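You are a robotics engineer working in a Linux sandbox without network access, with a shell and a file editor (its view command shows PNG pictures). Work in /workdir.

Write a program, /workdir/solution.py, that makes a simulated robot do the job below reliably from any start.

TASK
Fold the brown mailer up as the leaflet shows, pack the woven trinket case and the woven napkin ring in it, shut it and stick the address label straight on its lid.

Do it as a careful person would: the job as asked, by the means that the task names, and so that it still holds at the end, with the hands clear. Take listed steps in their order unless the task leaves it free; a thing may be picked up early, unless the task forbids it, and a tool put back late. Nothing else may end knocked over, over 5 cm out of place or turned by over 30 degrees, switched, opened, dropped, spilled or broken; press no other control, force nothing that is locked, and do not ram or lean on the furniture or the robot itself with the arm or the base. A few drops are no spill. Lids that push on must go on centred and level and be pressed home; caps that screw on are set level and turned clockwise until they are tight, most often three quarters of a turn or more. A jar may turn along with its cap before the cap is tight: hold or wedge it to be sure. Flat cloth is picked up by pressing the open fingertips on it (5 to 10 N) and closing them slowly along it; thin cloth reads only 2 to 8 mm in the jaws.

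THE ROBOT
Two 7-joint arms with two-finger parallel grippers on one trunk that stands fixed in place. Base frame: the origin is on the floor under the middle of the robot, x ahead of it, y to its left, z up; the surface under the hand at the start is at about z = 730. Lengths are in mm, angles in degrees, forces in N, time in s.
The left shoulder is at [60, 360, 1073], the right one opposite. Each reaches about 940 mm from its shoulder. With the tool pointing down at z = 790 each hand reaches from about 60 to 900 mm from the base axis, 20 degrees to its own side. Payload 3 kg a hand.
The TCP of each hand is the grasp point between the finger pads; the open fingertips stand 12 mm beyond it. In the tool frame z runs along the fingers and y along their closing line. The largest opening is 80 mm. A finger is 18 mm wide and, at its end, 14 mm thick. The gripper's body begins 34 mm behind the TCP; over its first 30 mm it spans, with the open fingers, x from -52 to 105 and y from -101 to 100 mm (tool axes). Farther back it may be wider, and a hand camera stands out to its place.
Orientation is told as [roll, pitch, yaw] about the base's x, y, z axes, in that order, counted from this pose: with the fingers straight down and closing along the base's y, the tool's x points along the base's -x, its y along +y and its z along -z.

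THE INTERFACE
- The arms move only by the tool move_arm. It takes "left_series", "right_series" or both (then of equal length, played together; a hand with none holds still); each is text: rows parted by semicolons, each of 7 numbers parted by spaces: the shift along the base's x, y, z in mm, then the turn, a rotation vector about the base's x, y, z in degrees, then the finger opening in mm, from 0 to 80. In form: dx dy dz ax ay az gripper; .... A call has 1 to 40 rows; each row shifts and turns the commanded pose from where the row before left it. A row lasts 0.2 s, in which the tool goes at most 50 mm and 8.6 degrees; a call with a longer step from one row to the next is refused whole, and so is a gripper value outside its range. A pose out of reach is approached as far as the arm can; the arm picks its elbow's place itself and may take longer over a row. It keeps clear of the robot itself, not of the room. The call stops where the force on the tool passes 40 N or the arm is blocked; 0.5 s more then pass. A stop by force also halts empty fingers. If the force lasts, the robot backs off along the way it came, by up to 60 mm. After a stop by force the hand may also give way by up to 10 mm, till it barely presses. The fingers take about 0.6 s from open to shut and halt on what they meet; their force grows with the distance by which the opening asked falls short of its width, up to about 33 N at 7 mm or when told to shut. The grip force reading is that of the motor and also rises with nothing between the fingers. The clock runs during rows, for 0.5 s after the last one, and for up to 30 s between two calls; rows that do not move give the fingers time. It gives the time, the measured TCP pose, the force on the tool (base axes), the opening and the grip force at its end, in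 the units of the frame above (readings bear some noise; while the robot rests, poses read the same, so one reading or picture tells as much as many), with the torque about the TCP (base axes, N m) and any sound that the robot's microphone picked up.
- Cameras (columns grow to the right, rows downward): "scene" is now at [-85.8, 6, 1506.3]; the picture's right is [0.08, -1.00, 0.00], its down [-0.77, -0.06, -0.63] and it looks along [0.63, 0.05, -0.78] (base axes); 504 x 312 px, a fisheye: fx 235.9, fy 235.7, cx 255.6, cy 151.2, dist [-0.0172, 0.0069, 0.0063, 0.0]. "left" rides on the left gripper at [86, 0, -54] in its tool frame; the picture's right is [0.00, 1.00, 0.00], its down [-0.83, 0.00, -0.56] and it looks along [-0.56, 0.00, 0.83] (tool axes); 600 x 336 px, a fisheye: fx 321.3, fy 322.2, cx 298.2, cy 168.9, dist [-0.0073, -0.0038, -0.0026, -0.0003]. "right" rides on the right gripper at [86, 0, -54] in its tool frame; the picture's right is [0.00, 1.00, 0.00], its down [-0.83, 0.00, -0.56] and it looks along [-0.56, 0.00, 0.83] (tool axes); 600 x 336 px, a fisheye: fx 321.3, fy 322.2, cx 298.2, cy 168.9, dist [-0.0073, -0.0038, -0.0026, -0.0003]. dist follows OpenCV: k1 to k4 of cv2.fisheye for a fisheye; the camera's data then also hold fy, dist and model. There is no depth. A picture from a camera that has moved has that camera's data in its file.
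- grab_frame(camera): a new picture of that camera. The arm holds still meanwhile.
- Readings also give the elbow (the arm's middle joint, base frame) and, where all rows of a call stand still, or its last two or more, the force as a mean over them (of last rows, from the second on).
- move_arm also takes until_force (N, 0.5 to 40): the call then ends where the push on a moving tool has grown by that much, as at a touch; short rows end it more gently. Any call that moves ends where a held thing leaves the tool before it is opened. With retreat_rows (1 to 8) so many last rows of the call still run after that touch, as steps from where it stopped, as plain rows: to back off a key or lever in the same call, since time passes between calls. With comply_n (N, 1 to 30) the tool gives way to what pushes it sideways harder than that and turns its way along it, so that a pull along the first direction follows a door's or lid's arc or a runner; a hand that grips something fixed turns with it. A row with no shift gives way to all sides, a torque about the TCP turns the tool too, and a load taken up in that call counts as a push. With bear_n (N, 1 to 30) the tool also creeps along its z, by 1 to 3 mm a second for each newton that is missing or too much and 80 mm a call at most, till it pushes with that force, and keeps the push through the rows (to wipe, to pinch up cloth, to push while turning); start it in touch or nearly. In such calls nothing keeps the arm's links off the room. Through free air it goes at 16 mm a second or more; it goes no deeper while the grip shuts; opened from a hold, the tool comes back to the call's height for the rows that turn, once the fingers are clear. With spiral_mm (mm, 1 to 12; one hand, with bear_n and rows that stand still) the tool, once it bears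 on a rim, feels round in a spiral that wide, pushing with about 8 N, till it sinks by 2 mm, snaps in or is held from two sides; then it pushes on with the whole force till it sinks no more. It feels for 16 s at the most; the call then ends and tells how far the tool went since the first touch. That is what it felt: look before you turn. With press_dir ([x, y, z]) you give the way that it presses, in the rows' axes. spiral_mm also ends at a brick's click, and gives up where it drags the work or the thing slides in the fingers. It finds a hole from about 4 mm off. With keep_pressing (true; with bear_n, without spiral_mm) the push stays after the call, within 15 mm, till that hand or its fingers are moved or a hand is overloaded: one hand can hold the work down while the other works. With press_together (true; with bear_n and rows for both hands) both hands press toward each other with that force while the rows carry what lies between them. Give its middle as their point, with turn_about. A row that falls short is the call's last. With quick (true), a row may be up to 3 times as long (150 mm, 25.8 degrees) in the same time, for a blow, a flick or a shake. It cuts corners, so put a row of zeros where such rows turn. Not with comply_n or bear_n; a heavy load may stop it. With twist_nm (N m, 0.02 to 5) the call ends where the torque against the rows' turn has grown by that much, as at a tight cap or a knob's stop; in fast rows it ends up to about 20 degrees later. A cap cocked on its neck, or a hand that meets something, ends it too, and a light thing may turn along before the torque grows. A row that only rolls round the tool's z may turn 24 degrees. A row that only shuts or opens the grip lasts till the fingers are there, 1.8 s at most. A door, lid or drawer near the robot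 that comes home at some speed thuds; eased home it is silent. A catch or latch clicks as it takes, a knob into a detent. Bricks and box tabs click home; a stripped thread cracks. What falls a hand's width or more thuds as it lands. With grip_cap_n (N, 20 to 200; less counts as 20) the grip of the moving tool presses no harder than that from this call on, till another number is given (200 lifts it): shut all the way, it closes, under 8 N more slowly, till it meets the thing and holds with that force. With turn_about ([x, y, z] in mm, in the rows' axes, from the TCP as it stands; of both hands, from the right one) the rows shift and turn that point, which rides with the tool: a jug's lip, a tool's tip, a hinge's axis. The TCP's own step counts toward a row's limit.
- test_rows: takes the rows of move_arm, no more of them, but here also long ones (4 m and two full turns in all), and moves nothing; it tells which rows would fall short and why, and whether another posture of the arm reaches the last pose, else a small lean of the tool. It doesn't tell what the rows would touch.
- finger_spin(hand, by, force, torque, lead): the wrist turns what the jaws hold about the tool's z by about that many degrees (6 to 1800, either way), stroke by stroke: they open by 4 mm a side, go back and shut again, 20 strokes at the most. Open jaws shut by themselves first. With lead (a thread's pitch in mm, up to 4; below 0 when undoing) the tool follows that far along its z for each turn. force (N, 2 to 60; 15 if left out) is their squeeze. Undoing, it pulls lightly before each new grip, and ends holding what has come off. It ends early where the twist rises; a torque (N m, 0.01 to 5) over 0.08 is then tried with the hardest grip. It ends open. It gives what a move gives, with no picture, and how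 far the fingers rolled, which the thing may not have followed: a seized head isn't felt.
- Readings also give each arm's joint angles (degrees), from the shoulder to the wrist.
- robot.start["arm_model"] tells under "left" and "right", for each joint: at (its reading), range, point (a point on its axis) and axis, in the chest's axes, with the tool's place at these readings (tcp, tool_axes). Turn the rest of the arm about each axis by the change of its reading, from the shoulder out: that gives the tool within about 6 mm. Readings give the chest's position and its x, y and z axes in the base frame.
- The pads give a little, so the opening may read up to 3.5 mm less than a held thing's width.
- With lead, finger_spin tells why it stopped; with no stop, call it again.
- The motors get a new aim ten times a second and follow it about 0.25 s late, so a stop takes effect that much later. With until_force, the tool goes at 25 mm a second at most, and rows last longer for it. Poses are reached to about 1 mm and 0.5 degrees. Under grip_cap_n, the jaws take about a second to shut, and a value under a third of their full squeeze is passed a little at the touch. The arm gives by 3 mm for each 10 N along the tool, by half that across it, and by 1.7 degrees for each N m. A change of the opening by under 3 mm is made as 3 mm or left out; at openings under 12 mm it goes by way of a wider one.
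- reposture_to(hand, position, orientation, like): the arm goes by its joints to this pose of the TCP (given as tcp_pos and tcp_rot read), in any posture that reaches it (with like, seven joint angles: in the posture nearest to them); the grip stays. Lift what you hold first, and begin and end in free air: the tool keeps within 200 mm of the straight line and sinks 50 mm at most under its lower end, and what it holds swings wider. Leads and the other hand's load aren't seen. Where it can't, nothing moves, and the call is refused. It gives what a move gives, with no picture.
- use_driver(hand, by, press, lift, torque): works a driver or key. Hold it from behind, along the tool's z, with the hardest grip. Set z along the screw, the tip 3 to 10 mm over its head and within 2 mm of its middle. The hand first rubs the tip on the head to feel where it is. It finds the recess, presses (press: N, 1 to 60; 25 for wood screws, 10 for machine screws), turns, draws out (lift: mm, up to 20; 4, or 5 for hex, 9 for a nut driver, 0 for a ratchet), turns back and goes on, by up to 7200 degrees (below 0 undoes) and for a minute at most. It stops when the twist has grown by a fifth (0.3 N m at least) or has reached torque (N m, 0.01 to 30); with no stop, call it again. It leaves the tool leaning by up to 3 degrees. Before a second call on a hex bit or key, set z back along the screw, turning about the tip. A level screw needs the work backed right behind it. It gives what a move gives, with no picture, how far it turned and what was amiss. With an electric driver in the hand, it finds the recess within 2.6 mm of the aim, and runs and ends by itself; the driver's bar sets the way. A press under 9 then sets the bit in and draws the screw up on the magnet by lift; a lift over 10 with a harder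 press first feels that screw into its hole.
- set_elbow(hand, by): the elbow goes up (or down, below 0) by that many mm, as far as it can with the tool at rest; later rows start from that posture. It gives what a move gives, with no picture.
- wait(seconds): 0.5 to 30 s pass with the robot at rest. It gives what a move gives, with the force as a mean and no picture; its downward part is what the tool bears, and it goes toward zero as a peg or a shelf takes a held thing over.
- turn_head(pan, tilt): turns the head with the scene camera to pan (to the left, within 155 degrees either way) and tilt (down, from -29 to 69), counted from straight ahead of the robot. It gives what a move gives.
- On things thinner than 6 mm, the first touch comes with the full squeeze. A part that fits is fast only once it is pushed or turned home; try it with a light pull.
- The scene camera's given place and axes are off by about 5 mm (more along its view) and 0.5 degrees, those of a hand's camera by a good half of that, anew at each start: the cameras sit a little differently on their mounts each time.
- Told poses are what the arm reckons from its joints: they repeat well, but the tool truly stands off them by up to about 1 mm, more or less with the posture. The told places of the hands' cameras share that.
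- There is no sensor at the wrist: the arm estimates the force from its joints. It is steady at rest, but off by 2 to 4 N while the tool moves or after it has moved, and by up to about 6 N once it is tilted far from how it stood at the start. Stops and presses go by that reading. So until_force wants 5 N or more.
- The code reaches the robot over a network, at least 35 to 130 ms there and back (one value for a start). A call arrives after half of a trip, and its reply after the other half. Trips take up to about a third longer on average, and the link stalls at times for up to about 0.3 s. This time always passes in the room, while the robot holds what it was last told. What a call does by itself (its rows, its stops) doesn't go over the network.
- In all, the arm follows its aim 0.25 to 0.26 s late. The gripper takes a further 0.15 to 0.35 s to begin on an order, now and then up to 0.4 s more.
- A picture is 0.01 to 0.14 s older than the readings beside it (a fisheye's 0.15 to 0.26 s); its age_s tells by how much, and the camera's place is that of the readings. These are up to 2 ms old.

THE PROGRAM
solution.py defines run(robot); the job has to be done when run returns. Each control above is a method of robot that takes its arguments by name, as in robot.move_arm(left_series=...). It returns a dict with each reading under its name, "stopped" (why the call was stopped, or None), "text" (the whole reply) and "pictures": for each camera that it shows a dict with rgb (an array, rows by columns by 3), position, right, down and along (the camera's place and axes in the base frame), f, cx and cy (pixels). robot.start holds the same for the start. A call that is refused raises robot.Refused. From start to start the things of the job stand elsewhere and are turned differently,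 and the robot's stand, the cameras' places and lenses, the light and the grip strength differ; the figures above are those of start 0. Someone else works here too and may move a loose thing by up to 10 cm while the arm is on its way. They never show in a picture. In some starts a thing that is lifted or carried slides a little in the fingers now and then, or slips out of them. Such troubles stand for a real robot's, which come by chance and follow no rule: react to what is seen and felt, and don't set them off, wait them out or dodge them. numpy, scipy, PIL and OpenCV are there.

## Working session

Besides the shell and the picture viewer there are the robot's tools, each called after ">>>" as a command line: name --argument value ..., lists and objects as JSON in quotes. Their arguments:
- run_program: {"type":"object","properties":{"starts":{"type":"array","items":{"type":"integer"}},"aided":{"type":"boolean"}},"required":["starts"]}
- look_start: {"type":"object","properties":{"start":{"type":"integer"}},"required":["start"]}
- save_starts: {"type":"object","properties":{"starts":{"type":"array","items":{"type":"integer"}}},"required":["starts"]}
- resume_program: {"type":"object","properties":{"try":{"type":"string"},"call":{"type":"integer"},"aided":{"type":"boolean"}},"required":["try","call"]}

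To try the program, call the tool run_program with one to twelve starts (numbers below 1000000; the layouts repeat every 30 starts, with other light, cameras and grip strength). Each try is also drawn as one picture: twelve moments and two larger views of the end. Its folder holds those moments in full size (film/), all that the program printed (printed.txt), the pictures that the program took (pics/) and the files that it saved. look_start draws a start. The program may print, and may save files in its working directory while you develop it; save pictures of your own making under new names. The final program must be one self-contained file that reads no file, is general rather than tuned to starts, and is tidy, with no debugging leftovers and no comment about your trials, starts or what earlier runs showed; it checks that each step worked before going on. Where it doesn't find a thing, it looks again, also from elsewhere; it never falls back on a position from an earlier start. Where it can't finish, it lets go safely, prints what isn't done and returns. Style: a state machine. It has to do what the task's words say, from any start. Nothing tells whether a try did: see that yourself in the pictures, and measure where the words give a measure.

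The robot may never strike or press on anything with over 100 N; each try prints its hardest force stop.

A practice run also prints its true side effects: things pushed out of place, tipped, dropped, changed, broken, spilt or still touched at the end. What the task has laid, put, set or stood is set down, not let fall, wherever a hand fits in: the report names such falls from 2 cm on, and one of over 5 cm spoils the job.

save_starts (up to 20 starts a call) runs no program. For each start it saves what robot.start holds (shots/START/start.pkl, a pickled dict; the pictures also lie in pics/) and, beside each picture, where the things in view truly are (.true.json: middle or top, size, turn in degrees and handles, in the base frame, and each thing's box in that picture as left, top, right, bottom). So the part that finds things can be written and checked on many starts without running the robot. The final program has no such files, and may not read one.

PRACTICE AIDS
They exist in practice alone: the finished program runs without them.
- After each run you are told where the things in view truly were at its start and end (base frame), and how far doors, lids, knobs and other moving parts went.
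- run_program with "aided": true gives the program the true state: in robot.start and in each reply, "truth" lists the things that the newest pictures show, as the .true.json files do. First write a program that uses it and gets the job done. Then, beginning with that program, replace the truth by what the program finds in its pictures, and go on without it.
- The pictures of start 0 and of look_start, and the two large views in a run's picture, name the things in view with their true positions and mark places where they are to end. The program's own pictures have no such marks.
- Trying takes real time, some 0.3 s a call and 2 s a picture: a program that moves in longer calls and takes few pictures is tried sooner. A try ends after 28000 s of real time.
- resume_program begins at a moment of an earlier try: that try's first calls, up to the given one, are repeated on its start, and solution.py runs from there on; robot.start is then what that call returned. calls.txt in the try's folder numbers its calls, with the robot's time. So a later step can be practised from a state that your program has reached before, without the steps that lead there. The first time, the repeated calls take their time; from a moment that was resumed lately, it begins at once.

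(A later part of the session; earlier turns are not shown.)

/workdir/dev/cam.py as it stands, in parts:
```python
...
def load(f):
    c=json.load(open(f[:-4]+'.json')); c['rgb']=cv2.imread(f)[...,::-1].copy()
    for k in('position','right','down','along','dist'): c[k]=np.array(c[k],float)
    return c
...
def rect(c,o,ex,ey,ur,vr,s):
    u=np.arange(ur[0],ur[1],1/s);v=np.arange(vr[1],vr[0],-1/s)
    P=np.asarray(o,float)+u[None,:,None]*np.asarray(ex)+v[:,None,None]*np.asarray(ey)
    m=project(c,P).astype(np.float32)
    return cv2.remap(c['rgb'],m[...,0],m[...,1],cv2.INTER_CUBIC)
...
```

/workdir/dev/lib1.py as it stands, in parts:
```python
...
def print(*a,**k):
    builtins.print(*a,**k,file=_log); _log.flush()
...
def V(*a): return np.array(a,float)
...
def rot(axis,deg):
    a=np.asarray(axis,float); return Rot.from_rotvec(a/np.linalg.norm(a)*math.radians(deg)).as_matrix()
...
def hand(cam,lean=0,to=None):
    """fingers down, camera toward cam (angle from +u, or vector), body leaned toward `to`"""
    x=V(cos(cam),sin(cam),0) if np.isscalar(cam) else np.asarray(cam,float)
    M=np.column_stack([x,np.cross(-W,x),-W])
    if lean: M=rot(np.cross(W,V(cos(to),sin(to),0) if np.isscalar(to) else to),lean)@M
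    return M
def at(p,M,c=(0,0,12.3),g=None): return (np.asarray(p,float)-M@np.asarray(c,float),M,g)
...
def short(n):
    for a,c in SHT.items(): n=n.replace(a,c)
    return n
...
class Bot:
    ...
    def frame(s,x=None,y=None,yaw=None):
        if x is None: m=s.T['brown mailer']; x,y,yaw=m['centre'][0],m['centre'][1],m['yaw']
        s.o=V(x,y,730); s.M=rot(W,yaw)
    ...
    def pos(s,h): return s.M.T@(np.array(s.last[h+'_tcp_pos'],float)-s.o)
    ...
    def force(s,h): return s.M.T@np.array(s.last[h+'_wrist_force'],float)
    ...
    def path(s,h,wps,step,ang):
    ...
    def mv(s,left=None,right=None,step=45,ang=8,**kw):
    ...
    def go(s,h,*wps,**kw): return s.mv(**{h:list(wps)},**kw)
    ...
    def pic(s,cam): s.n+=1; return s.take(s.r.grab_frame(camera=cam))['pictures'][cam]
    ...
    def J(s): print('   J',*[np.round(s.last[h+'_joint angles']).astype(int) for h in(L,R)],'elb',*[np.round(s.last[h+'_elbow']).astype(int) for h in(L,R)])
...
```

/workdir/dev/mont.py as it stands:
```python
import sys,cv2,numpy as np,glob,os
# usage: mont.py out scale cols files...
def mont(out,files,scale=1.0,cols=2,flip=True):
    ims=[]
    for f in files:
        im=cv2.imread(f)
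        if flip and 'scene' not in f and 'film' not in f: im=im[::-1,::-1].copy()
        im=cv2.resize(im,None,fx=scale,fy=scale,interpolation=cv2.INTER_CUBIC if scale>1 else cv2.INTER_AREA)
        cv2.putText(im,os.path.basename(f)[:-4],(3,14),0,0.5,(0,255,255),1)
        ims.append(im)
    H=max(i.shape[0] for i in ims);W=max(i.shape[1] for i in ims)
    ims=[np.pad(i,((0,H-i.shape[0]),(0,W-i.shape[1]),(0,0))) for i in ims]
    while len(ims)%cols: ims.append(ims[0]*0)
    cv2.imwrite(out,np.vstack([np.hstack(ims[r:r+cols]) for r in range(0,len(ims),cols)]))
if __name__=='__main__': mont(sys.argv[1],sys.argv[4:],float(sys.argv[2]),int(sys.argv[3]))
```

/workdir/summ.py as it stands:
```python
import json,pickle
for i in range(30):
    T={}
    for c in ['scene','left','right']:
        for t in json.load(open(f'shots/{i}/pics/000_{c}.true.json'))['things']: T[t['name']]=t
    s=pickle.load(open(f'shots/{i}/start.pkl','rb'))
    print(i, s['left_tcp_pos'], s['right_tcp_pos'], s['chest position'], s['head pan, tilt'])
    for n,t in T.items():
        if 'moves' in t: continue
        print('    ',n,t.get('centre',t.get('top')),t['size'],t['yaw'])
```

```bash
cd /workdir; for r in 022_start1 022_start6 023_start1 023_start6; do echo "== $r"; cut -c1-190 runs/$r/log.txt | head -24; done; tail -40 runs/023_start1/solution.py | grep -v '^    def' | tail -28; python3 dev/mont.py pics/a.png 0.75 4 $(for n in 1 2 4 12 13 15 18 19 21 22 24 25 26 27 28 29; do cp shots/$n/pics/000_scene.png /tmp/s${n}_scene.png; echo /tmp/s${n}_scene.png; done)
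```

```text
== 022_start1
[ 0.1 -1.   0. ]
   J [ 24  45   7 103 -10  32  35] [ 19 -19   5 160   3  38  24] elb [ 313  235 1237] [  34 -361 1399]
3 t5 bear l[-0.8  0.3 15.2] F[1 4 7] r[-250.   200.5  212.5] F[ 1 -1  2] | 610 26 731 87 0  
4 t7 drag60 l[-0.5 57.4 15.3] F[ 2 -4 12] r[-250.   200.4  212.4] F[1 0 0] | 579 26 731 87 0  
5 t9 rot20 l[-0.5 59.6 15.2] F[0 0 7] r[-250.   200.4  212.4] F[0 0 1] | 577 27 731 89 0  
6 t10 rot0 l[ 0.4 59.3 15.3] F[0 1 9] r[-249.9  200.5  212.5] F[1 0 1] | 576 25 731 87 0  
   !! ['stopped in row 3 (left hand): the force on the tool passed its limit at 40 N (the readings are from after the stop); the commanded pose is now the measured one'] [ 27.   38.6   6.8 1
7 t11 drag160 l[ 0.5 73.8 15.4] F[0 1 1] r[-250.   200.4  212.4] F[1 0 2] | 570 25 731 87 0  
== 022_start6
   J [ 23  34  10 126 -17  21  35] [24 69  1 51 -1 60 37] elb [ 281  253 1288] [ 356 -227 1108]
z0 0.4999999999999538
5 t7 touched l[-19.7 -15.1  19.2] F[ 1 -3  0] r[  9.2 272.9  12.8] F[ 1 -1  0] | 512 32 731 -102 0  
7 t10 bear l[-19.5 -14.8  15.3] F[-1 -7 15] r[ 10.9 272.4  16.3] F[ 0 -1 -1] | 512 31 731 -102 0  
clock: 9.8
left_tcp_pos: [501.6, 54.1, 745.3]
left_tcp_rot: [0.0, -0.1, -12.1]
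left_wrist_force: [-7.0, 2.5, 14.7]
left_mean force: [-6.45, 2.46, 13.25]
left_still pressing with: 15
left_torque: [0.01, -0.15, 0.06]
left_finger_gap: 59.9
left_grasp_force: 0.0
left_joint angles: [22.7, 34.9, 9.9, 126.2, -17.0, 20.0, 34.8]
left_elbow: [282.8, 251.0, 1286.2]
right_tcp_pos: [776.2, -35.3, 746.3]
right_tcp_rot: [0.1, 0.2, -11.9]
right_wrist_force: [-0.9, 0.5, -1.3]
right_mean force: [-0.88, 0.47, -1.33]
right_torque: [-0.19, -0.1, -0.15]
right_finger_gap: 29.7
right_grasp_force: 0.0
right_joint angles: [23.8, 74.5, 1.2, 46.1, -1.1, 59.5, 36.6]
right_elbow: [358.0, -227.1, 1078.1]
== 023_start1
vert 6 12 -1 0 hand [-40.5   0.7  -0.1] blank [-15.  -1.   0.] [2.2 1.8 5.3] 10.7
   !! ['stopped in row 6 (left hand): the force on the tool passed its limit at 40 N (the readings are from after the stop); the commanded pose is now the measured one'] [ 15.9  45.1  16.1 1
vert 6 25 1 0 hand [19.  -0.1  0.1] blank [7. 0. 0.] [-2.3 -0.5  2. ] 13.6
vert 12 12 -1 0 hand [-37.8  -0.9   0. ] blank [-21.  -1.  -1.] [ 2.9  3.1 13.6] 18.8
   !! ['stopped in row 3 (left hand): the force on the tool passed its limit at 40 N (the readings are from after the stop); the commanded pose is now the measured one'] [ 17.1  41.9  15.9 1
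vert 12 25 1 0 hand [ 2.9  0.3 -0.1] blank [ 1. -1.  0.] [-1.   2.1  1. ] 21.1
vert 12 40 -1 0 hand [-37.1   0.   -0.3] blank [-22.  -1.   1.] [ 2.9  1.8 11.4] 23.9
vert 10 25 1 1 hand [37.  -0.5  0.1] blank [19. -1. -1.] [-8.3  2.9 13. ] 27.3
   !! ['stopped in row 4 (left hand): the force on the tool passed its limit at 40 N (the readings are from after the stop); the commanded pose is now the measured one'] [ 17.6  42.6  16.1 1
vert 10 25 (-0-1j) 0 hand [ 1.5 -5.9  0.1] blank [ 1. -4.  0.] [-1.1  1.7  1.9] 29.8
vert 10 25 1j 0 hand [ 0.3 38.5 -0.1] blank [ 1. 25.  1.] [-2.8 -2.1  8.5] 33.2
lean 6 12 -1 0 hand [-40.7   0.3  -0.1] blank [-20.   0.   0.] [0.9 2.  5.2] 46.7
lean 6 25 1 0 hand [39.5 -0.3  0.1] blank [22. -2.  0.] [-4.7  1.1  7.2] 50.1
lean 12 12 -1 0 hand [-37.2   1.1   0. ] blank [-25.   1.   1.] [ 4.2  3.3 11.7] 55.3
   !! ['stopped in row 4 (left hand): the force on the tool passed its limit at 40 N (the readings are from after the stop); the commanded pose is now the measured one'] [ 18.8  39.3  14.7 1
lean 12 25 1 0 hand [ 7.3 -0.4  0.3] blank [ 6. -1.  0.] [-1.6  2.1  3.9] 57.9
lean 12 40 -1 0 hand [-37.1   0.1   0.2] blank [-28.   0.   0.] [ 3.4  2.8 10.1] 60.7
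   !! ['stopped in row 4 (left hand): the force on the tool passed its limit at 40 N (the readings are from after the stop); the commanded pose is now the measured one'] [ 17.3  37.7  18.2 1
lean 10 25 1 1 hand [9.3 0.7 0. ] blank [7. 0. 0.] [-2.   1.7  3.4] 63.3
   !! ['stopped in row 5 (left hand): the force on the tool passed its limit at 40 N (the readings are from after the stop); the commanded pose is now the measured one'] [ 19.4  38.1  17.2 1
lean 10 25 (-0-1j) 0 hand [  0.1 -11.9   0.2] blank [ 1. -9.  0.] [0.2 1.7 4.5] 65.9
lean 10 25 1j 0 hand [ 0.3 37.  -0.2] blank [ 1. 30.  0.] [-0.7 -5.  11.4] 69.3
== 023_start6
3 t6 bear l[505.9 123.9  16.9] F[-3  2  7] r[576.6 -72.9  17.4] F[-4 -2  8] | 512 32 731 -102 0  
4 t10 turn l[576.7 124.6  17.2] F[-4 -1  8] r[507.8 -73.6  17.5] F[ 4 -2  6] | 520 45 731 -131 0  
    8 4 [  8.  13. -29.]
5 t13 shift l[538.3 124.8  17. ] F[1 1 8] r[467.  -72.8  17.3] F[3 0 7] | 491 44 731 -133 0  
    8 4 [-21.  12. -31.]
9 t17 bear l[548.2 121.4  16.9] F[-4 -1  9] r[475.9 -73.9  17.4] F[-4 -1  8] | 490 44 731 -133 0  
   !! ['stopped in row 9 (right hand): the force on the tool passed its limit at 40 N (the readings are from after the stop); the commanded pose is now the measured one'] [  1.4  33.2  23.5 
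10 t19 turn l[497.1 128.5  17.7] F[-3  0  1] r[528.9 -80.9  17.3] F[-1 -1  1] | 488 35 732 -115 0  
    8 7 [-2. -9. 18.]
   !! ['stopped in row 4 (left hand): the force on the tool passed its limit at 40 N (the readings are from after the stop); the commanded pose is now the measured one'] [  1.5  34.   22.6 1
11 t20 shift l[512.2 129.4  17.3] F[-2  1  0] r[542.5 -79.7  17.6] F[0 0 0] | 499 35 732 -114 0  
    8 7 [ 9. -9. 19.]
   !! ['stopped in row 3 (left hand): the force on the tool passed its limit at 40 N (the readings are from after the stop); the commanded pose is now the measured one'] [  5.5  32.9  21.9 1
15 t24 bear l[490.6 120.9  17. ] F[-1  2  2] r[561.7 -74.2  17.6] F[0 0 1] | 500 36 732 -114 0  
   !! ['stopped in row 7 (left hand): the force on the tool passed its limit at 40 N (the readings are from after the stop); the commanded pose is now the measured one'] [  1.7  34.   22.5 1
16 t26 turn l[509.8 126.1  17.2] F[-2  0  3] r[547.6 -81.7  17.9] F[-1  0  0] | 501 38 731 -122 0  
    14 4 [ 1.  2. -8.]
17 t29 shift l[472.6 125.4  17. ] F[ 3  2 14] r[512.6 -82.1  17.3] F[ 7 -2 15] | 471 38 731 -123 0  
    14 4 [-29.   2.  -9.]
        s.go(h,*[(None,)]*rows,bear_n=n,keep_pressing=True,**kw)
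        s.by(h,d); s.sync(h)
        m=s.T.get('brown mailer')
        print('%d t%.0f'%(s.n,s.last['clock']),tag,*['%s%s F%s'%(h[0],s.pos(h),np.round(s.force(h)).astype(int)) for h in hs],'|',*([*[int(x) for x in m['centre']],int(m['yaw']),m['tilt'],'' if 'brown mailer' in s.fresh else '(old)'] if m else []),' '.join('%s=%.0f'%(short(n),t['now']) if abs(t['now'])>8 else '%s=%.1f'%(short(n),t['now']) for n,t in sorted(s.T.items()) if 'now' in t and n in s.fresh and abs(t['now'])>th))
def run(robot):
    b=Bot(robot); b.frame(); x=b.o[0]; c=b.o+b.M@V(0,50,0)-V(0,0,730); b.frame(0,0,0)
    if x>600:
        for nm,H in(('vert',hand(90)),('lean',hand(-90,25,90))):
            p=B(); b.go(L,at((p[0],p[1],60),H,low(H),g=80),at((p[0],p[1],8),H,low(H))); b.pic(L); b.bear(L,6,press_dir=[0,0,-1])
            for n,v,d,mode in[(6,12,-1,0),(6,25,1,0),(12,12,-1,0),(12,25,1,0),(12,40,-1,0),(10,25,1,1),(10,25,-1j,0),(10,25,1j,0)]:
                D=V(np.real(d),np.imag(d),0); b.bear(L,n,3,press_dir=[0,0,-1]); p0=B(); q=b.pos(L)
                b.go(L,(b.cmd(L)+D*40,),step=v/5,**({} if mode else dict(bear_n=n,press_dir=[0,0,-1])))
                print(nm,n,v,d,mode,'hand',b.pos(L)-q,'blank',B()-p0,b.force(L),b.last['clock'])
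            b.off(L)
        return
    H={L:hand(90),R:hand(-90)}
    for k,(n,st,r) in enumerate([(8,4,110),(8,7,110),(14,4,110)]):
        p=B(); c=V(p[0],p[1],0)+rot(W,p[2])@V(0,30,0)
        a0=20 if k!=1 else -20
        def P(h,a,z): return c+rot(W,a)@V(0,r if h==L else -r,0)+W*z
        def M(h,a): return rot(W,a)@hand(90 if h==L else -90,15,90 if h==L else -90)
        def w(h,a,z): return at(P(h,a,z),M(h,a),low(M(h,a)),g=30)
        b.mv([w(L,a0,60),w(L,a0,8)],[w(R,a0,60),w(R,a0,8)]); b.pic(L)
        b.mv([(None,)]*6,[(None,)]*6,bear_n=n,press_dir=[0,0,-1]); b.S('bear'); p0=B()
        z={h:b.cmd(h)[2]-w(h,0,0)[0][2] for h in(L,R)}
        b.mv(*[[w(h,a,z[h]) for a in np.linspace(a0,-a0,int(77/st))[1:]] for h in(L,R)],bear_n=n,press_dir=[0,0,-1]); b.S('turn'); print('   ',n,st,B()-p0)
        b.mv(*[[(b.cmd(h)+V(-40 if k!=1 else 40,0,0),)] for h in(L,R)],step=st,bear_n=n,press_dir=[0,0,-1]); b.S('shift'); print('   ',n,st,B()-p0)
        b.mv(*[[(b.cmd(h)+W*30,)] for h in(L,R)]); b.sync(L); b.sync(R)
```

View /workdir/pics/a.png

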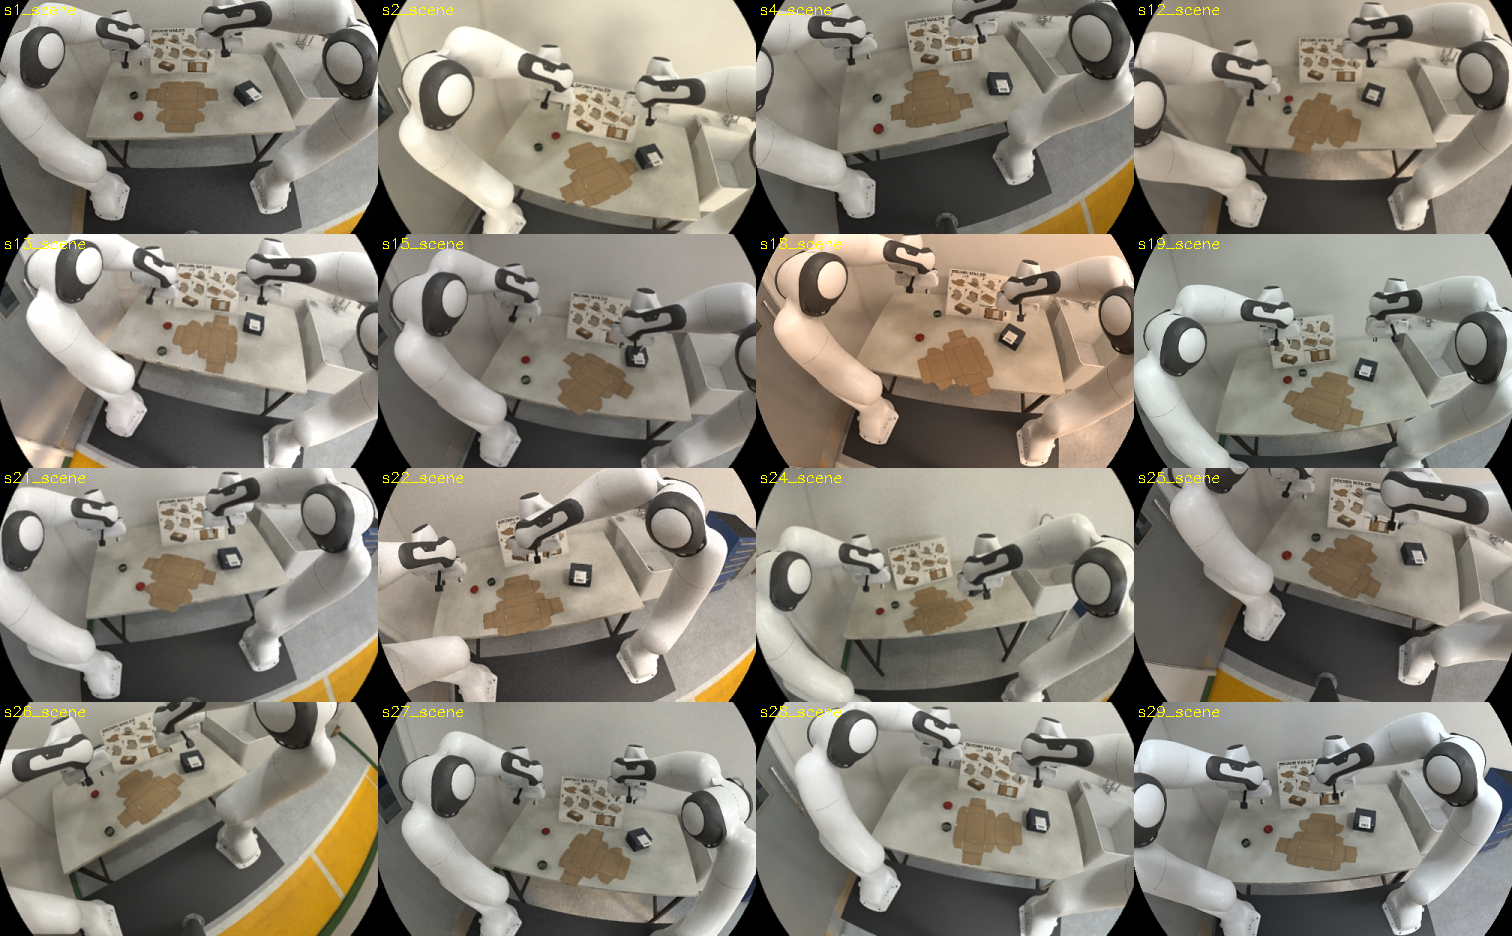

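```bash
cd /workdir; python3 summ.py | grep -E "^[0-9]|mailer \[|leaflet|trinket|ring" | awk '{$1=$1};1' | cut -c1-110 | head -70; python3 summ.py | grep -E "brown mailer \[" | awk '{print $5}' | sort | uniq -c;  python3 summ.py | grep -E "trinket|ring|address|feeder" | sed -E 's/\[[^]]*\]//' | sed -E 's/ [-0-9.]+$//' | sort | uniq -c
```

```text
0 [624.6, 314.4, 1047.3] [591.0, -221.7, 999.2] [0.1, 0.0, 1073.0] [4.4, 50.9]
brown mailer [410.0, -30.0, 731.0] [186.0, 103.0, 3.0] -84.0
woven trinket case [421.0, 275.0, 741.0] [56.0, 56.0, 22.0] -167.0
woven napkin ring [534.0, 216.0, 740.0] [50.0, 52.0, 21.0] 26.0
1 [597.4, 258.4, 989.1] [535.2, -148.2, 1068.6] [-0.1, 0.2, 1073.1] [-2.6, 53.9]
brown mailer [610.0, 26.0, 731.0] [186.0, 103.0, 3.0] 87.0
woven trinket case [454.0, 262.0, 741.0] [56.0, 56.0, 22.0] -156.0
woven napkin ring [611.0, 315.0, 740.0] [50.0, 52.0, 21.0] -141.0
2 [526.0, 280.9, 1036.6] [528.9, -128.1, 1046.5] [-0.0, 0.0, 1072.9] [16.9, 39.5]
brown mailer [386.0, -5.0, 731.0] [186.0, 103.0, 3.0] -50.0
woven trinket case [605.0, 314.0, 741.0] [56.0, 56.0, 22.0] 91.0
woven napkin ring [492.0, 381.0, 740.0] [50.0, 52.0, 21.0] 28.0
3 [522.2, 257.6, 1043.7] [592.5, -225.2, 1012.8] [-0.1, 0.1, 1072.8] [-2.5, 39.1]
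brown mailer [368.0, -38.0, 731.0] [186.0, 103.0, 3.0] -101.0
woven trinket case [431.0, 275.0, 741.0] [56.0, 56.0, 22.0] 37.0
woven napkin ring [586.0, 223.0, 740.0] [50.0, 52.0, 21.0] -129.0
leaflet [791.0, -52.0, 863.0] [420.0, 193.0, 265.0] -96.0
4 [556.1, 238.1, 1005.1] [489.5, -269.7, 1042.4] [0.3, -0.1, 1073.0] [-13.7, 59.2]
brown mailer [397.0, -54.0, 731.0] [186.0, 103.0, 3.0] -93.0
woven trinket case [322.0, 227.0, 741.0] [56.0, 56.0, 22.0] 58.0
woven napkin ring [515.0, 232.0, 740.0] [50.0, 52.0, 21.0] -118.0
5 [507.3, 368.7, 1016.8] [681.0, -127.5, 1066.1] [0.0, -0.2, 1073.0] [14.7, 53.1]
brown mailer [484.0, 20.0, 731.0] [186.0, 103.0, 3.0] -114.0
woven trinket case [609.0, 377.0, 741.0] [56.0, 56.0, 22.0] -122.0
woven napkin ring [515.0, 342.0, 740.0] [50.0, 52.0, 21.0] 43.0
6 [545.4, 335.4, 1061.5] [540.1, -120.4, 1033.8] [0.2, -0.1, 1072.9] [10.1, 42.3]
brown mailer [512.0, 32.0, 731.0] [186.0, 103.0, 3.0] -102.0
woven trinket case [609.0, 308.0, 741.0] [56.0, 56.0, 22.0] -114.0
woven napkin ring [449.0, 258.0, 740.0] [50.0, 52.0, 21.0] 131.0
7 [543.4, 309.4, 1030.0] [497.8, -154.8, 975.3] [0.1, -0.1, 1073.1] [-2.8, 52.5]
brown mailer [469.0, -28.0, 731.0] [186.0, 103.0, 3.0] -87.0
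woven trinket case [650.0, 278.0, 741.0] [56.0, 56.0, 22.0] 180.0
woven napkin ring [660.0, 369.0, 740.0] [50.0, 52.0, 21.0] 125.0
8 [524.1, 343.1, 1038.8] [540.8, -175.7, 1047.5] [-0.2, 0.0, 1073.1] [-6.3, 55.6]
brown mailer [444.0, 18.0, 731.0] [186.0, 103.0, 3.0] -122.0
woven trinket case [615.0, 271.0, 741.0] [56.0, 56.0, 22.0] -90.0
woven napkin ring [492.0, 325.0, 740.0] [50.0, 52.0, 21.0] 134.0
9 [551.4, 317.8, 987.1] [609.4, -157.3, 1013.3] [0.1, -0.2, 1073.0] [19.3, 57.3]
brown mailer [486.0, 32.0, 731.0] [186.0, 103.0, 3.0] -66.0
woven trinket case [586.0, 332.0, 741.0] [56.0, 56.0, 22.0] 96.0
woven napkin ring [486.0, 348.0, 740.0] [50.0, 52.0, 21.0] 73.0
10 [552.0, 229.5, 1050.1] [494.2, -244.9, 980.7] [0.0, -0.0, 1073.0] [-9.4, 52.0]
brown mailer [387.0, -66.0, 731.0] [186.0, 103.0, 3.0] -103.0
woven trinket case [566.0, 305.0, 741.0] [56.0, 56.0, 22.0] -110.0
woven napkin ring [426.0, 247.0, 740.0] [50.0, 52.0, 21.0] -10.0
11 [469.8, 253.1, 1010.5] [580.7, -236.8, 1030.0] [0.1, -0.0, 1073.1] [-2.7, 50.9]
brown mailer [487.0, -50.0, 731.0] [186.0, 103.0, 3.0] -93.0
woven trinket case [639.0, 194.0, 741.0] [56.0, 56.0, 22.0] 121.0
woven napkin ring [647.0, 286.0, 740.0] [50.0, 52.0, 21.0] -92.0
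12 [440.6, 306.0, 971.7] [568.2, -153.0, 1066.3] [0.1, -0.0, 1073.2] [1.0, 50.9]
brown mailer [509.0, 83.0, 731.0] [186.0, 103.0, 3.0] 164.0
woven trinket case [654.0, 245.0, 741.0] [56.0, 56.0, 22.0] -92.0
woven napkin ring [568.0, 240.0, 740.0] [50.0, 52.0, 21.0] -71.0
13 [530.5, 346.6, 973.1] [543.3, -103.9, 1062.9] [-0.0, -0.0, 1073.2] [14.5, 53.1]
brown mailer [552.0, 26.0, 731.0] [186.0, 103.0, 3.0] 3.0
woven trinket case [578.0, 342.0, 741.0] [56.0, 56.0, 22.0] -22.0
woven napkin ring [394.0, 310.0, 740.0] [50.0, 52.0, 21.0] -106.0
14 [551.2, 205.2, 1055.5] [569.0, -284.6, 1018.8] [-0.2, -0.1, 1073.1] [-10.6, 55.1]
brown mailer [397.0, -55.0, 731.0] [186.0, 103.0, 3.0] -105.0
woven trinket case [676.0, 191.0, 741.0] [56.0, 56.0, 22.0] -106.0
woven napkin ring [563.0, 184.0, 740.0] [50.0, 52.0, 21.0] 71.0
15 [555.1, 382.9, 1014.8] [498.8, -139.2, 977.4] [-0.1, -0.1, 1073.1] [11.6, 45.3]
brown mailer [509.0, -19.0, 731.0] [186.0, 103.0, 3.0] 63.0
woven trinket case [516.0, 403.0, 741.0] [56.0, 56.0, 22.0] -109.0
woven napkin ring [384.0, 353.0, 740.0] [50.0, 52.0, 21.0] 18.0
16 [491.6, 336.9, 1013.0] [532.9, -196.4, 1073.3] [-0.1, 0.0, 1073.0] [0.9, 52.3]
brown mailer [441.0, 0.0, 731.0] [186.0, 103.0, 3.0] -92.0
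woven trinket case [489.0, 316.0, 741.0] [56.0, 56.0, 22.0] 160.0
woven napkin ring [690.0, 290.0, 740.0] [50.0, 52.0, 21.0] 143.0
17 [594.3, 355.5, 980.9] [663.5, -181.4, 1014.8] [0.1, 0.0, 1072.9] [-3.0, 55.0]
     30 731.0]
     30      address label  [60.0, 80.0, 0.0]
     25      label feeder  [120.0, 118.0, 75.0]
     30      woven napkin ring  [50.0, 52.0, 21.0]
     30      woven trinket case  [56.0, 56.0, 22.0]
```

```bash
cd /workdir/dev; cat > e52.py <<'EOF'
def cagepose(pose,corner,cam,slack,z):
    x,y,yaw=pose; T=rot(W,yaw); M=hand(cam); N=T.T@M
    half=9*np.abs(N[:,0])+14*np.abs(N[:,1])
    p=V(x,y,z)+T@(V(*corner,0)*(V(137.5,53,0)+half+slack))
    return at(p,M,g=0)
def main(b):
    b.frame(0,0,0); b.strict=False
    B=lambda:V(*b.T['brown mailer']['centre'][:2],b.T['brown mailer']['yaw'])
    def look(t):
        b.pic('scene'); print(t,B(),'z',[round(b.pos(h)[2]-12.3,1) for h in(L,R)],[b.force(h) for h in(L,R)],b.last['clock'],{short(n):t['now'] for n,t in b.T.items() if abs(t.get('now',0))>1})
    def stroke(goal,clear,step):
        p0=B(); goal=V(*goal); goal[2]=p0[2]+(goal[2]-p0[2]+180)%360-180
        mid=(p0[2]+goal[2])/2
        cl=max([(a,c) for a in(1,-1) for c in(1,-1)],key=lambda c:(rot(W,mid)@V(c[0]*150,c[1]*67,0))[1])
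        cs={L:cl,R:(-cl[0],-cl[1])}; cam={L:90,R:-90}
        b.mv(*[[cagepose(p0,cs[h],cam[h],12,100),cagepose(p0,cs[h],cam[h],12,8)] for h in(L,R)]); b.J()
        z={}
        for h in(L,R):
            b.go(h,cagepose(p0,cs[h],cam[h],12,-4),until_force=6); z[h]=b.pos(h)[2]-12.3; print(h,'touch',z[h],b.force(h)); z[h]=max(z[h],0)*0+clear
        b.mv(*[[cagepose(p0,cs[h],cam[h],s,z[h]) for s in(12,12,9,6,3,2)] for h in(L,R)]); look('in')
        n=int(max(np.linalg.norm(goal[:2]-p0[:2]),abs(goal[2]-p0[2])*2.9)/step/2)+1
        for a,c in((0,.5),(.5,1)):
            b.mv(*[[cagepose(p0+(goal-p0)*t,cs[h],cam[h],2,z[h]) for t in np.linspace(a,c,n+1)[1:]] for h in(L,R)]); look('want %s'%(p0+(goal-p0)*c))
        b.mv(*[[cagepose(goal,cs[h],cam[h],10,4),cagepose(goal,cs[h],cam[h],10,100)] for h in(L,R)]); look('out')
    p=B()
    if p[0]>600:
        stroke((570,10,0),0.8,10); stroke((480,-10,-90),0.8,15); stroke((450,10,-100),0.2,10)
    else:
        stroke((440,0,-90),0.8,10); stroke((480,-20,-80),1.3,10); stroke((430,0,-90),0,10)
EOF
cat lib1.py e52.py > ../solution.py
```

```text
(no output)
```

>>> run_program --starts '[1,6]' --aided true

```text
start 1: the program ran to its end; ended at 41 s after 33 calls; force stops 2, the hardest at 40 N; side effects: none; picture: runs/058_start1/film.png
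truly, at the start (base frame, mm): brown mailer middle [610.0, 26.0, 731.0], turned 87.0 degrees; woven trinket case middle [454.0, 262.0, 741.0], turned -156.0 degrees; brown mailer inside top [606.0, 26.0, 733.0], turned 87.0 degrees; woven napkin ring middle [611.0, 315.0, 740.0], turned -141.0 degrees; address label middle [531.0, -378.0, 805.0], turned -63.0 degrees; brown mailer right inner wall middle [620.0, 211.0, 731.0], turned to -0.0 degrees (shut 90.0, open 0.0); brown mailer right wall top middle [618.0, 180.0, 731.0], turned to -0.0 degrees (shut 90.0, open 0.0); brown mailer right outer wall middle [616.0, 148.0, 731.0], turned to -0.0 degrees (shut 90.0, open 0.0); brown mailer right back ear middle [537.0, 143.0, 731.0], turned to 0.0 degrees (shut 90.0, open 0.0); brown mailer right front ear middle [694.0, 134.0, 731.0], turned to -0.0 degrees (shut 90.0, open 0.0); brown mailer right lid wing middle [456.0, 137.0, 731.0], turned to 0.0 degrees (shut 90.0, open 0.0); brown mailer left inner wall middle [599.0, -158.0, 731.0], turned to -0.0 degrees (shut 90.0, open 0.0); brown mailer left back ear middle [525.0, -82.0, 731.0], turned to 0.0 degrees (shut 90.0, open 0.0); brown mailer left wall top middle [601.0, -128.0, 731.0], turned to -0.0 degrees (shut 90.0, open 0.0); brown mailer left outer wall middle [603.0, -96.0, 731.0], turned to -0.0 degrees (shut 90.0, open 0.0); brown mailer back wall middle [529.0, 30.0, 731.0], turned to -0.0 degrees (shut 90.0, open 0.0)
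truly, at the end (base frame, mm): brown mailer middle [455.0, 10.0, 732.0], turned -102.0 degrees; woven trinket case middle [463.0, 281.0, 741.0], turned -122.0 degrees; brown mailer inside top [459.0, 9.0, 733.0], turned -102.0 degrees; woven napkin ring middle [611.0, 315.0, 740.0], turned -141.0 degrees; address label middle [531.0, -378.0, 805.0], turned -63.0 degrees; brown mailer left front ear middle [401.0, 136.0, 732.0], turned to 0.3 degrees (shut 90.0, open 0.0); brown mailer right back ear middle [510.0, -116.0, 732.0], turned to 0.4 degrees (shut 90.0, open 0.0); brown mailer right wall top middle [425.0, -141.0, 732.0], turned to -0.0 degrees (shut 90.0, open 0.0); brown mailer right inner wall middle [418.0, -171.0, 732.0], turned to 0.1 degrees (shut 90.0, open 0.0); brown mailer right outer wall middle [431.0, -110.0, 732.0], turned to -0.0 degrees (shut 90.0, open 0.0); brown mailer left wall top middle [486.0, 160.0, 732.0], turned to -0.0 degrees (shut 90.0, open 0.0); brown mailer left inner wall middle [493.0, 191.0, 732.0], turned to 0.1 degrees (shut 90.0, open 0.0); brown mailer left outer wall middle [480.0, 129.0, 732.0], turned to 0.0 degrees (shut 90.0, open 0.0); brown mailer right lid wing middle [591.0, -123.0, 732.0], turned to 0.0 degrees (shut 90.0, open 0.0); brown mailer front wall middle [377.0, 26.0, 732.0], turned to -0.0 degrees (shut 90.0, open 0.0); brown mailer back wall middle [534.0, -6.0, 732.0], turned to 0.0 degrees (shut 90.0, open 0.0)
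truly, parts that move: brown mailer right inner wall turns from 90 (shut) to 0 (open) degrees: -0 at the start, -0 to 0.1 on the way, 0.1 at the end; brown mailer right wall top turns from 90 (shut) to 0 (open) degrees: -0 at the start, -0 to -0 on the way, -0 at the end; brown mailer right outer wall turns from 90 (shut) to 0 (open) degrees: -0 at the start, -0 to 0.1 on the way, -0 at the end; brown mailer right back ear turns from 90 (shut) to 0 (open) degrees: 0 at the start, 0 to 0.5 on the way, 0.4 at the end; brown mailer right front ear turns from 90 (shut) to 0 (open) degrees: -0 at the start, -0 to 0.7 on the way, 0.7 at the end; brown mailer right lid wing turns from 90 (shut) to 0 (open) degrees: 0 at the start, 0 to 0 on the way, 0 at the end; brown mailer left inner wall turns from 90 (shut) to 0 (open) degrees: -0 at the start, -0 to 0.1 on the way, 0.1 at the end; brown mailer left back ear turns from 90 (shut) to 0 (open) degrees: 0 at the start, 0 to 0.7 on the way, 0.7 at the end

start 6: the program ran to its end; ended at 36 s after 33 calls; force stops 2, the hardest at 40 N; side effects: none; picture: runs/058_start6/film.png
truly, at the start (base frame, mm): brown mailer middle [512.0, 32.0, 731.0], turned -102.0 degrees; woven trinket case middle [609.0, 308.0, 741.0], turned -114.0 degrees; brown mailer inside top [516.0, 31.0, 733.0], turned -102.0 degrees; woven napkin ring middle [449.0, 258.0, 740.0], turned 131.0 degrees; address label middle [588.0, -306.0, 805.0], turned -97.0 degrees; brown mailer right back ear middle [565.0, -95.0, 731.0], turned to 0.0 degrees (shut 90.0, open 0.0); brown mailer right wall top middle [480.0, -119.0, 731.0], turned to -0.0 degrees (shut 90.0, open 0.0); brown mailer right outer wall middle [486.0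, -88.0, 731.0], turned to -0.0 degrees (shut 90.0, open 0.0); brown mailer right inner wall middle [473.0, -149.0, 731.0], turned to -0.0 degrees (shut 90.0, open 0.0); brown mailer right lid wing middle [646.0, -102.0, 731.0], turned to 0.0 degrees (shut 90.0, open 0.0); brown mailer right front ear middle [411.0, -62.0, 731.0], turned to -0.0 degrees (shut 90.0, open 0.0); brown mailer back wall middle [590.0, 15.0, 731.0], turned to -0.0 degrees (shut 90.0, open 0.0); label feeder middle [631.0, -312.0, 767.0], turned -97.0 degrees; brown mailer lid middle [667.0, -1.0, 731.0], turned to -0.0 degrees (shut 90.0, open 0.0); brown mailer left inner wall middle [550.0, 213.0, 731.0], turned to -0.0 degrees (shut 90.0, open 0.0); brown mailer front wall middle [434.0, 48.0, 731.0], turned to 0.0 degrees (shut 90.0, open 0.0)
truly, at the end (base frame, mm): brown mailer middle [450.0, -4.0, 732.0], turned -86.0 degrees; woven trinket case middle [609.0, 308.0, 741.0], turned -114.0 degrees; brown mailer inside top [454.0, -4.0, 733.0], turned -86.0 degrees; woven napkin ring middle [449.0, 258.0, 740.0], turned 131.0 degrees; address label middle [588.0, -306.0, 805.0], turned -97.0 degrees; brown mailer right front ear middle [380.0, -122.0, 732.0], turned to -0.0 degrees (shut 90.0, open 0.0); brown mailer left back ear middle [520.0, 114.0, 731.0], turned to 0.0 degrees (shut 90.0, open 0.0); brown mailer left wall top middle [439.0, 149.0, 732.0], turned to 0.0 degrees (shut 90.0, open 0.0); brown mailer left inner wall middle [436.0, 180.0, 732.0], turned to 0.0 degrees (shut 90.0, open 0.0); brown mailer left outer wall middle [441.0, 118.0, 732.0], turned to 0.0 degrees (shut 90.0, open 0.0); brown mailer left lid wing middle [601.0, 110.0, 732.0], turned to 0.1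 degrees (shut 90.0, open 0.0); brown mailer right wall top middle [461.0, -158.0, 732.0], turned to 0.0 degrees (shut 90.0, open 0.0); brown mailer right outer wall middle [459.0, -126.0, 732.0], turned to 0.0 degrees (shut 90.0, open 0.0); brown mailer right inner wall middle [463.0, -189.0, 732.0], turned to 0.0 degrees (shut 90.0, open 0.0); brown mailer front wall middle [370.0, -10.0, 732.0], turned to -0.1 degrees (shut 90.0, open 0.0); brown mailer left front ear middle [363.0, 102.0, 732.0], turned to 0.3 degrees (shut 90.0, open 0.0)
truly, parts that move: brown mailer right back ear turns from 90 (shut) to 0 (open) degrees: 0 at the start, 0 to 0.2 on the way, 0.2 at the end; brown mailer right wall top turns from 90 (shut) to 0 (open) degrees: -0 at the start, -0 to -0 on the way, 0 at the end; brown mailer right outer wall turns from 90 (shut) to 0 (open) degrees: -0 at the start, -0 to -0 on the way, 0 at the end; brown mailer right inner wall turns from 90 (shut) to 0 (open) degrees: -0 at the start, -0 to -0 on the way, 0 at the end; brown mailer right lid wing turns from 90 (shut) to 0 (open) degrees: 0 at the start, 0 to 0 on the way, 0 at the end; brown mailer right front ear turns from 90 (shut) to 0 (open) degrees: -0 at the start, -0 to -0 on the way, -0 at the end; brown mailer back wall turns from 90 (shut) to 0 (open) degrees: -0 at the start, -0 to -0 on the way, 0 at the end; brown mailer lid turns from 90 (shut) to 0 (open) degrees: -0 at the start, -0 to -0 on the way, -0 at the end
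```

```bash
cd /workdir; ./dev/L 210 2
```

```text
19:43:13
== 058_start1
   J [  8  31  10 132 -17  17 -58] [ 11  48   9  98 -11  35 -64] elb [ 290  315 1301] [ 340 -291 1226]
left touch -4.618527782440651e-14 [-1.   2.   1.9]
right touch -0.09999999999995524 [ 0.4 -1.1  0.3]
in [610.  26.  87.] z [np.float64(0.8), np.float64(1.0)] [array([-1.5,  1.9, -0.3]), array([2.1, 0.4, 0.4])] 8.1 {}
want [590.   18.   43.5] [589.  17.  46.] z [np.float64(0.7), np.float64(0.8)] [array([-2.2,  0.5,  0.6]), array([ 1.5, -0.1,  0.4])] 11.6 {}
want [570.  10.   0.] [569.  10.   1.] z [np.float64(0.3), np.float64(0.6)] [array([-1.6,  0.6, -0.8]), array([ 0.1, -1.1, -0.1])] 14.9 {}
out [569.  10.   1.] z [np.float64(100.2), np.float64(99.7)] [array([-0.2, -0.7, -0.7]), array([1.1, 1.2, 0.7])] 16.4 {}
   J [ 24  26  10 144 -24  11 -33] [ 18  60   8  74  -9  47 -62] elb [ 248  259 1320] [ 355 -251 1161]
left touch -0.09999999999995524 [-0.8  0.9  0.1]
   !! ['stopped in row 1 (right hand): the force on the tool passed its limit at 40 N (the readings are from after the stop); the commanded pose is now the measured one'] [ 18.3  60.8   7.5  73.5  -9.2  46.2 -6
right touch -0.19999999999997797 [2.2 0.2 1.8]
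in [569.  10.   1.] z [np.float64(1.1), np.float64(0.8)] [array([-2.2,  1.9,  1. ]), array([ 1.1, -1.3,  1.3])] 23.8 {}
want [524.5   0.  -44.5] [527.   3. -43.] z [np.float64(0.9), np.float64(1.3)] [array([-3.3,  1.2,  0. ]), array([0.3, 0.9, 1.3])] 26.3 {}
want [480. -10. -90.] [494.  -9. -86.] z [np.float64(0.7), np.float64(0.4)] [array([ 0.9,  7.2, -0.8]), array([-1.9, -5.3,  1.9])] 28.8 {}
out [493.  -9. -87.] z [np.float64(99.3), np.float64(99.1)] [array([-2.4,  0.5, -0.9]), array([ 0. , -0.9,  1.4])] 30.3 {}
   J [ 16  24  10 150 -31   8 -35] [ 13  36   6 123 -10  22 -62] elb [ 252  292 1329] [ 302 -293 1282]
   !! ['stopped in row 1 (left hand): the force on the tool passed its limit at 40 N (the readings are from after the stop); the commanded pose is now the measured one'] [ 16.9  25.4   8.1 149.4 -31.8   6.6 -34
left touch 0.4999999999999538 [-1.  -1.  -0.4]
right touch 0.09999999999997655 [-0.9 -0.7  1.1]
in [493.  -9. -87.] z [np.float64(0.1), np.float64(-0.0)] [array([-1.2,  1.2, -0.8]), array([ 0.5, -0.5,  2.5])] 36.8 {}
want [471.5   0.5 -93.5] [476.   1. -95.] z [np.float64(0.2), np.float64(-0.1)] [array([-0.1, -0.8, -0.6]), array([0.4, 0.7, 0.8])] 38.1 {}
want [ 450.   10. -100.] [ 456.   10. -102.] z [np.float64(0.4), np.float64(0.3)] [array([-2. ,  0.9, -1.3]), array([1.7, 0. , 2.5])] 39.4 {}
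out [ 455.   10. -102.] z [np.float64(99.5), np.float64(99.6)] [array([-1. ,  0.7, -1.6]), array([1.1, 0.1, 1.5])] 40.9 {}
== 058_start6
   J [ 14  25   4 147 -11   8 -61] [ 16  34   6 126 -11  21 -59] elb [ 261  303 1324] [ 294 -284 1288]
   !! ['stopped in row 1 (left hand): the force on the tool passed its limit at 40 N (the readings are from after the stop); the commanded pose is now the measured one'] [ 14.9  26.5   3.4 146.  -11.4   7.5 -60
left touch -0.09999999999995524 [-0.2  0.2 -0.8]
right touch 0.40000000000004476 [-1.  -0.5 -0.1]
in [ 512.   32. -102.] z [np.float64(0.6), np.float64(0.7)] [array([-2.8,  1.7,  0.7]), array([-0.4, -1.4, -0.9])] 8.0 {}
want [476.  16. -96.] [484.  15. -98.] z [np.float64(1.2), np.float64(0.7)] [array([-2.1,  1.3,  0.6]), array([ 0. , -1.7, -0.2])] 9.6 {}
want [440.   0. -90.] [447.   0. -92.] z [np.float64(1.1), np.float64(0.7)] [array([-2. ,  2.9, -1.1]), array([ 0.5, -2.3, -1.6])] 11.2 {}
out [448.   0. -92.] z [np.float64(99.5), np.float64(99.7)] [array([-0.6,  1.1, -0.4]), array([-1.4, -0.3, -2.4])] 12.8 {}
   J [ 19  32   4 131  -6  17 -62] [ 27  21   2 158 -23   2 -38] elb [ 281  278 1299] [ 228 -272 1339]
left touch -0.09999999999995524 [-1.9 -1.1  1.1]
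right touch 0.300000000000022 [-0.8 -0.3  1.3]
in [448.   0. -92.] z [np.float64(1.7), np.float64(0.8)] [array([-1.9, -0.8, -0.1]), array([-1.7, -0.3,  0.2])] 19.4 {}
want [464. -10. -86.] [462.  -7. -87.] z [np.float64(1.6), np.float64(1.3)] [array([-1.5, -0.2,  0.3]), array([-2.1,  0.2, -0.3])] 20.6 {}
want [480. -20. -80.] [477. -17. -80.] z [np.float64(1.5), np.float64(0.8)] [array([-3.2,  0. ,  1.2]), array([-2.8, -0.5, -0.4])] 21.8 {}
out [477. -17. -80.] z [np.float64(99.8), np.float64(99.9)] [array([-2.2, -0.7, -0.2]), array([-1.6, -0.6, -0.1])] 24.1 {}
   J [ 18  31   4 132  -7  17 -61] [ 12  24   7 151 -26   7 -45] elb [ 280  281 1301] [ 254 -307 1330]
left touch -0.09999999999995524 [-1.6  1.1  1.7]
right touch 0.1999999999999993 [-1.  -1.  -0.5]
in [477. -17. -80.] z [np.float64(0.2), np.float64(0.4)] [array([-2.1,  0.3,  1.8]), array([-2.2, -2.1, -2. ])] 30.9 {}
want [453.5  -8.5 -85. ] [461.  -8. -83.] z [np.float64(0.4), np.float64(0.4)] [array([-3.4, -1.5,  1. ]), array([ 0.1, -0.7,  1.4])] 32.2 {}
   !! ['stopped in row 3 (right hand): the force on the tool passed its limit at 40 N (the readings are from after the stop); the commanded pose is now the measured one'] [ 20.3  31.    3.8 135.   -8.   14.1 -5
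want [430.   0. -90.] [450.  -5. -85.] z [np.float64(0.2), np.float64(0.6)] [array([-2.8, -0.7,  1.4]), array([-0.1,  1.1, -3.4])] 33.5 {}
out [450.  -4. -86.] z [np.float64(99.1), np.float64(99.0)] [array([-1.9,  1.3, -0.7]), array([-0.7,  0. , -2. ])] 36.1 {}
```

```bash
cd /workdir; cat > dev/v1.py <<'EOF'
import sys; sys.path.insert(0,'/workdir/dev')
from cam import *
ims=[]
for n in range(int(sys.argv[1]),int(sys.argv[2])):
    c=load(f'/workdir/shots/{n}/pics/000_scene.png')
    im=rect(c,(0,0,730),(0,-1,0),(1,0,0),(-800,800),(100,1000),0.3125)
    cv2.putText(im,str(n),(3,14),0,0.5,(255,255,0),1); ims.append(im)
cv2.imwrite('/workdir/pics/a.png',np.vstack([np.hstack(ims[r:r+3]) for r in range(0,len(ims),3)])[...,::-1])
EOF
python3 dev/v1.py 0 15
```

```text
(no output)
```

View /workdir/pics/a.png

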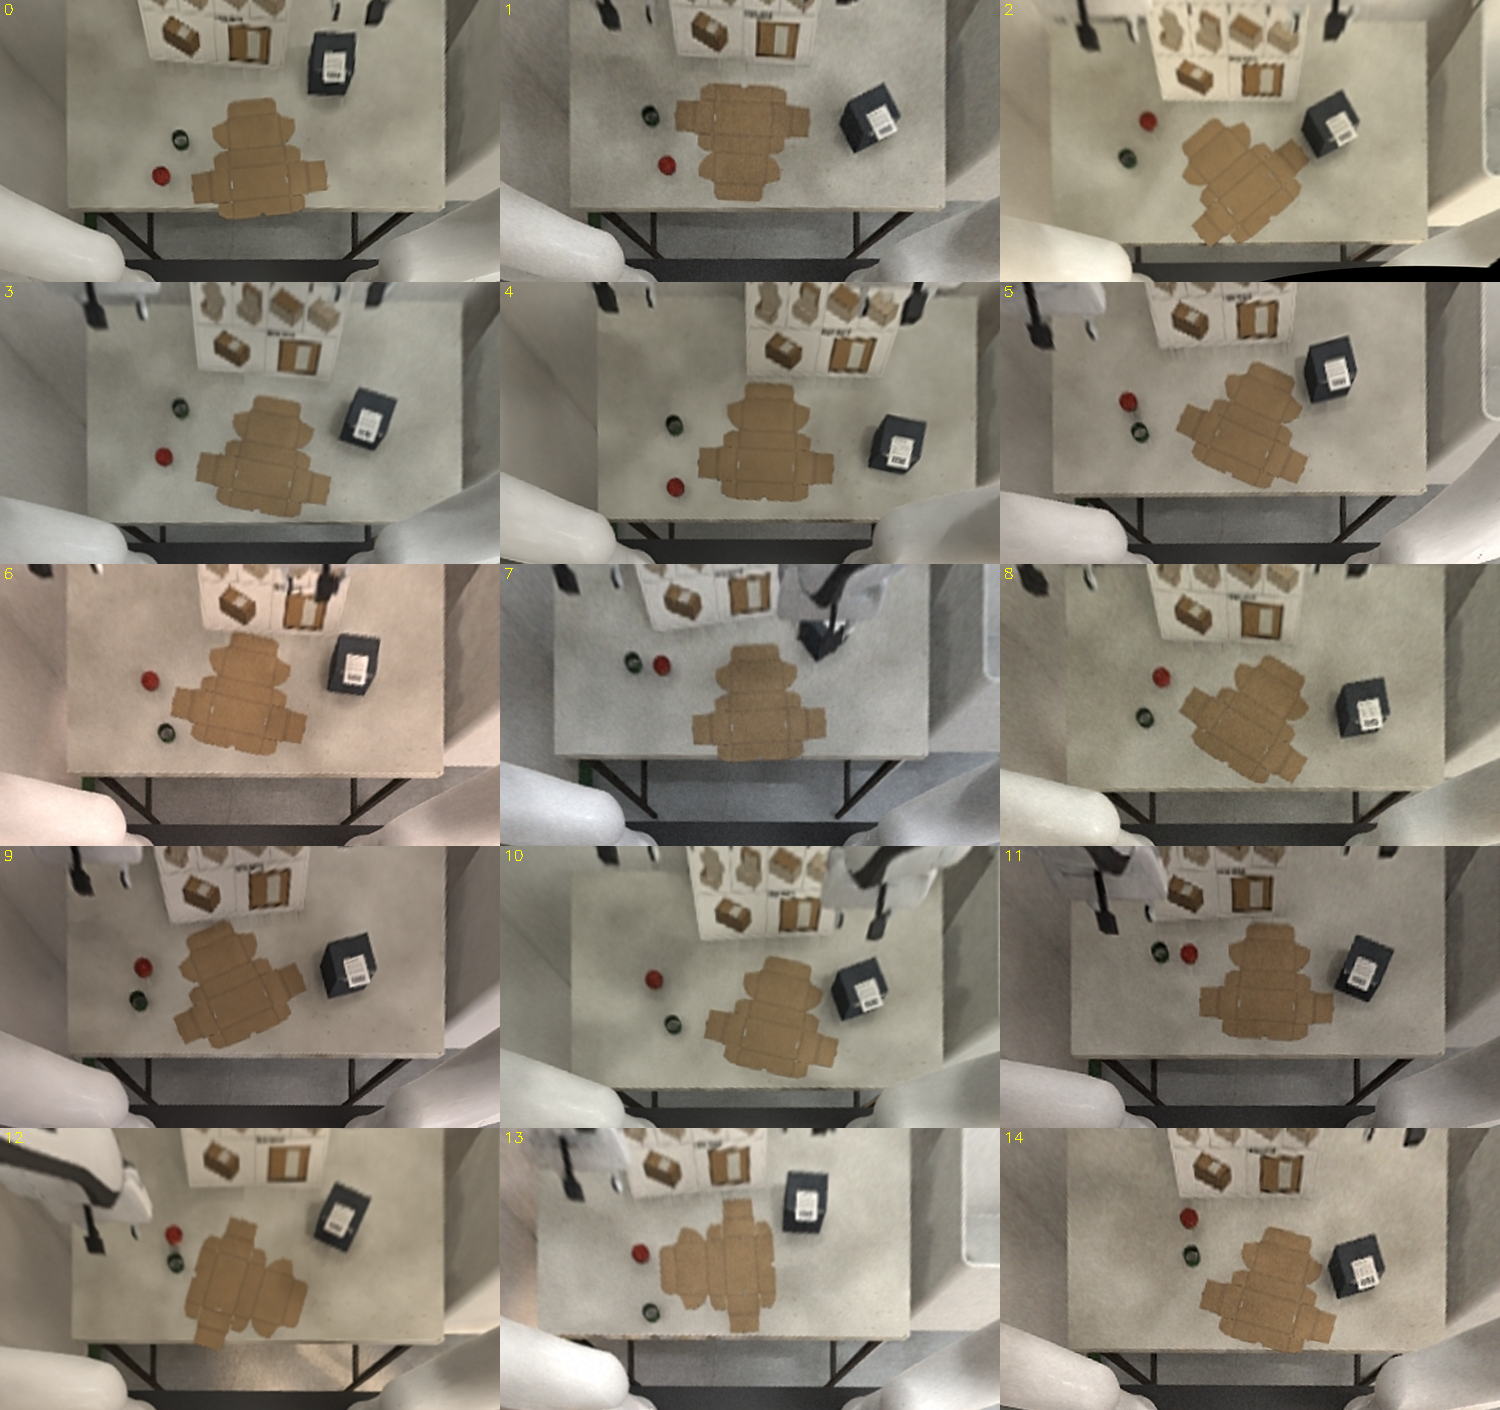

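```bash
cd /workdir; python3 dev/v1.py 15 30
```

```text
(no output)
```

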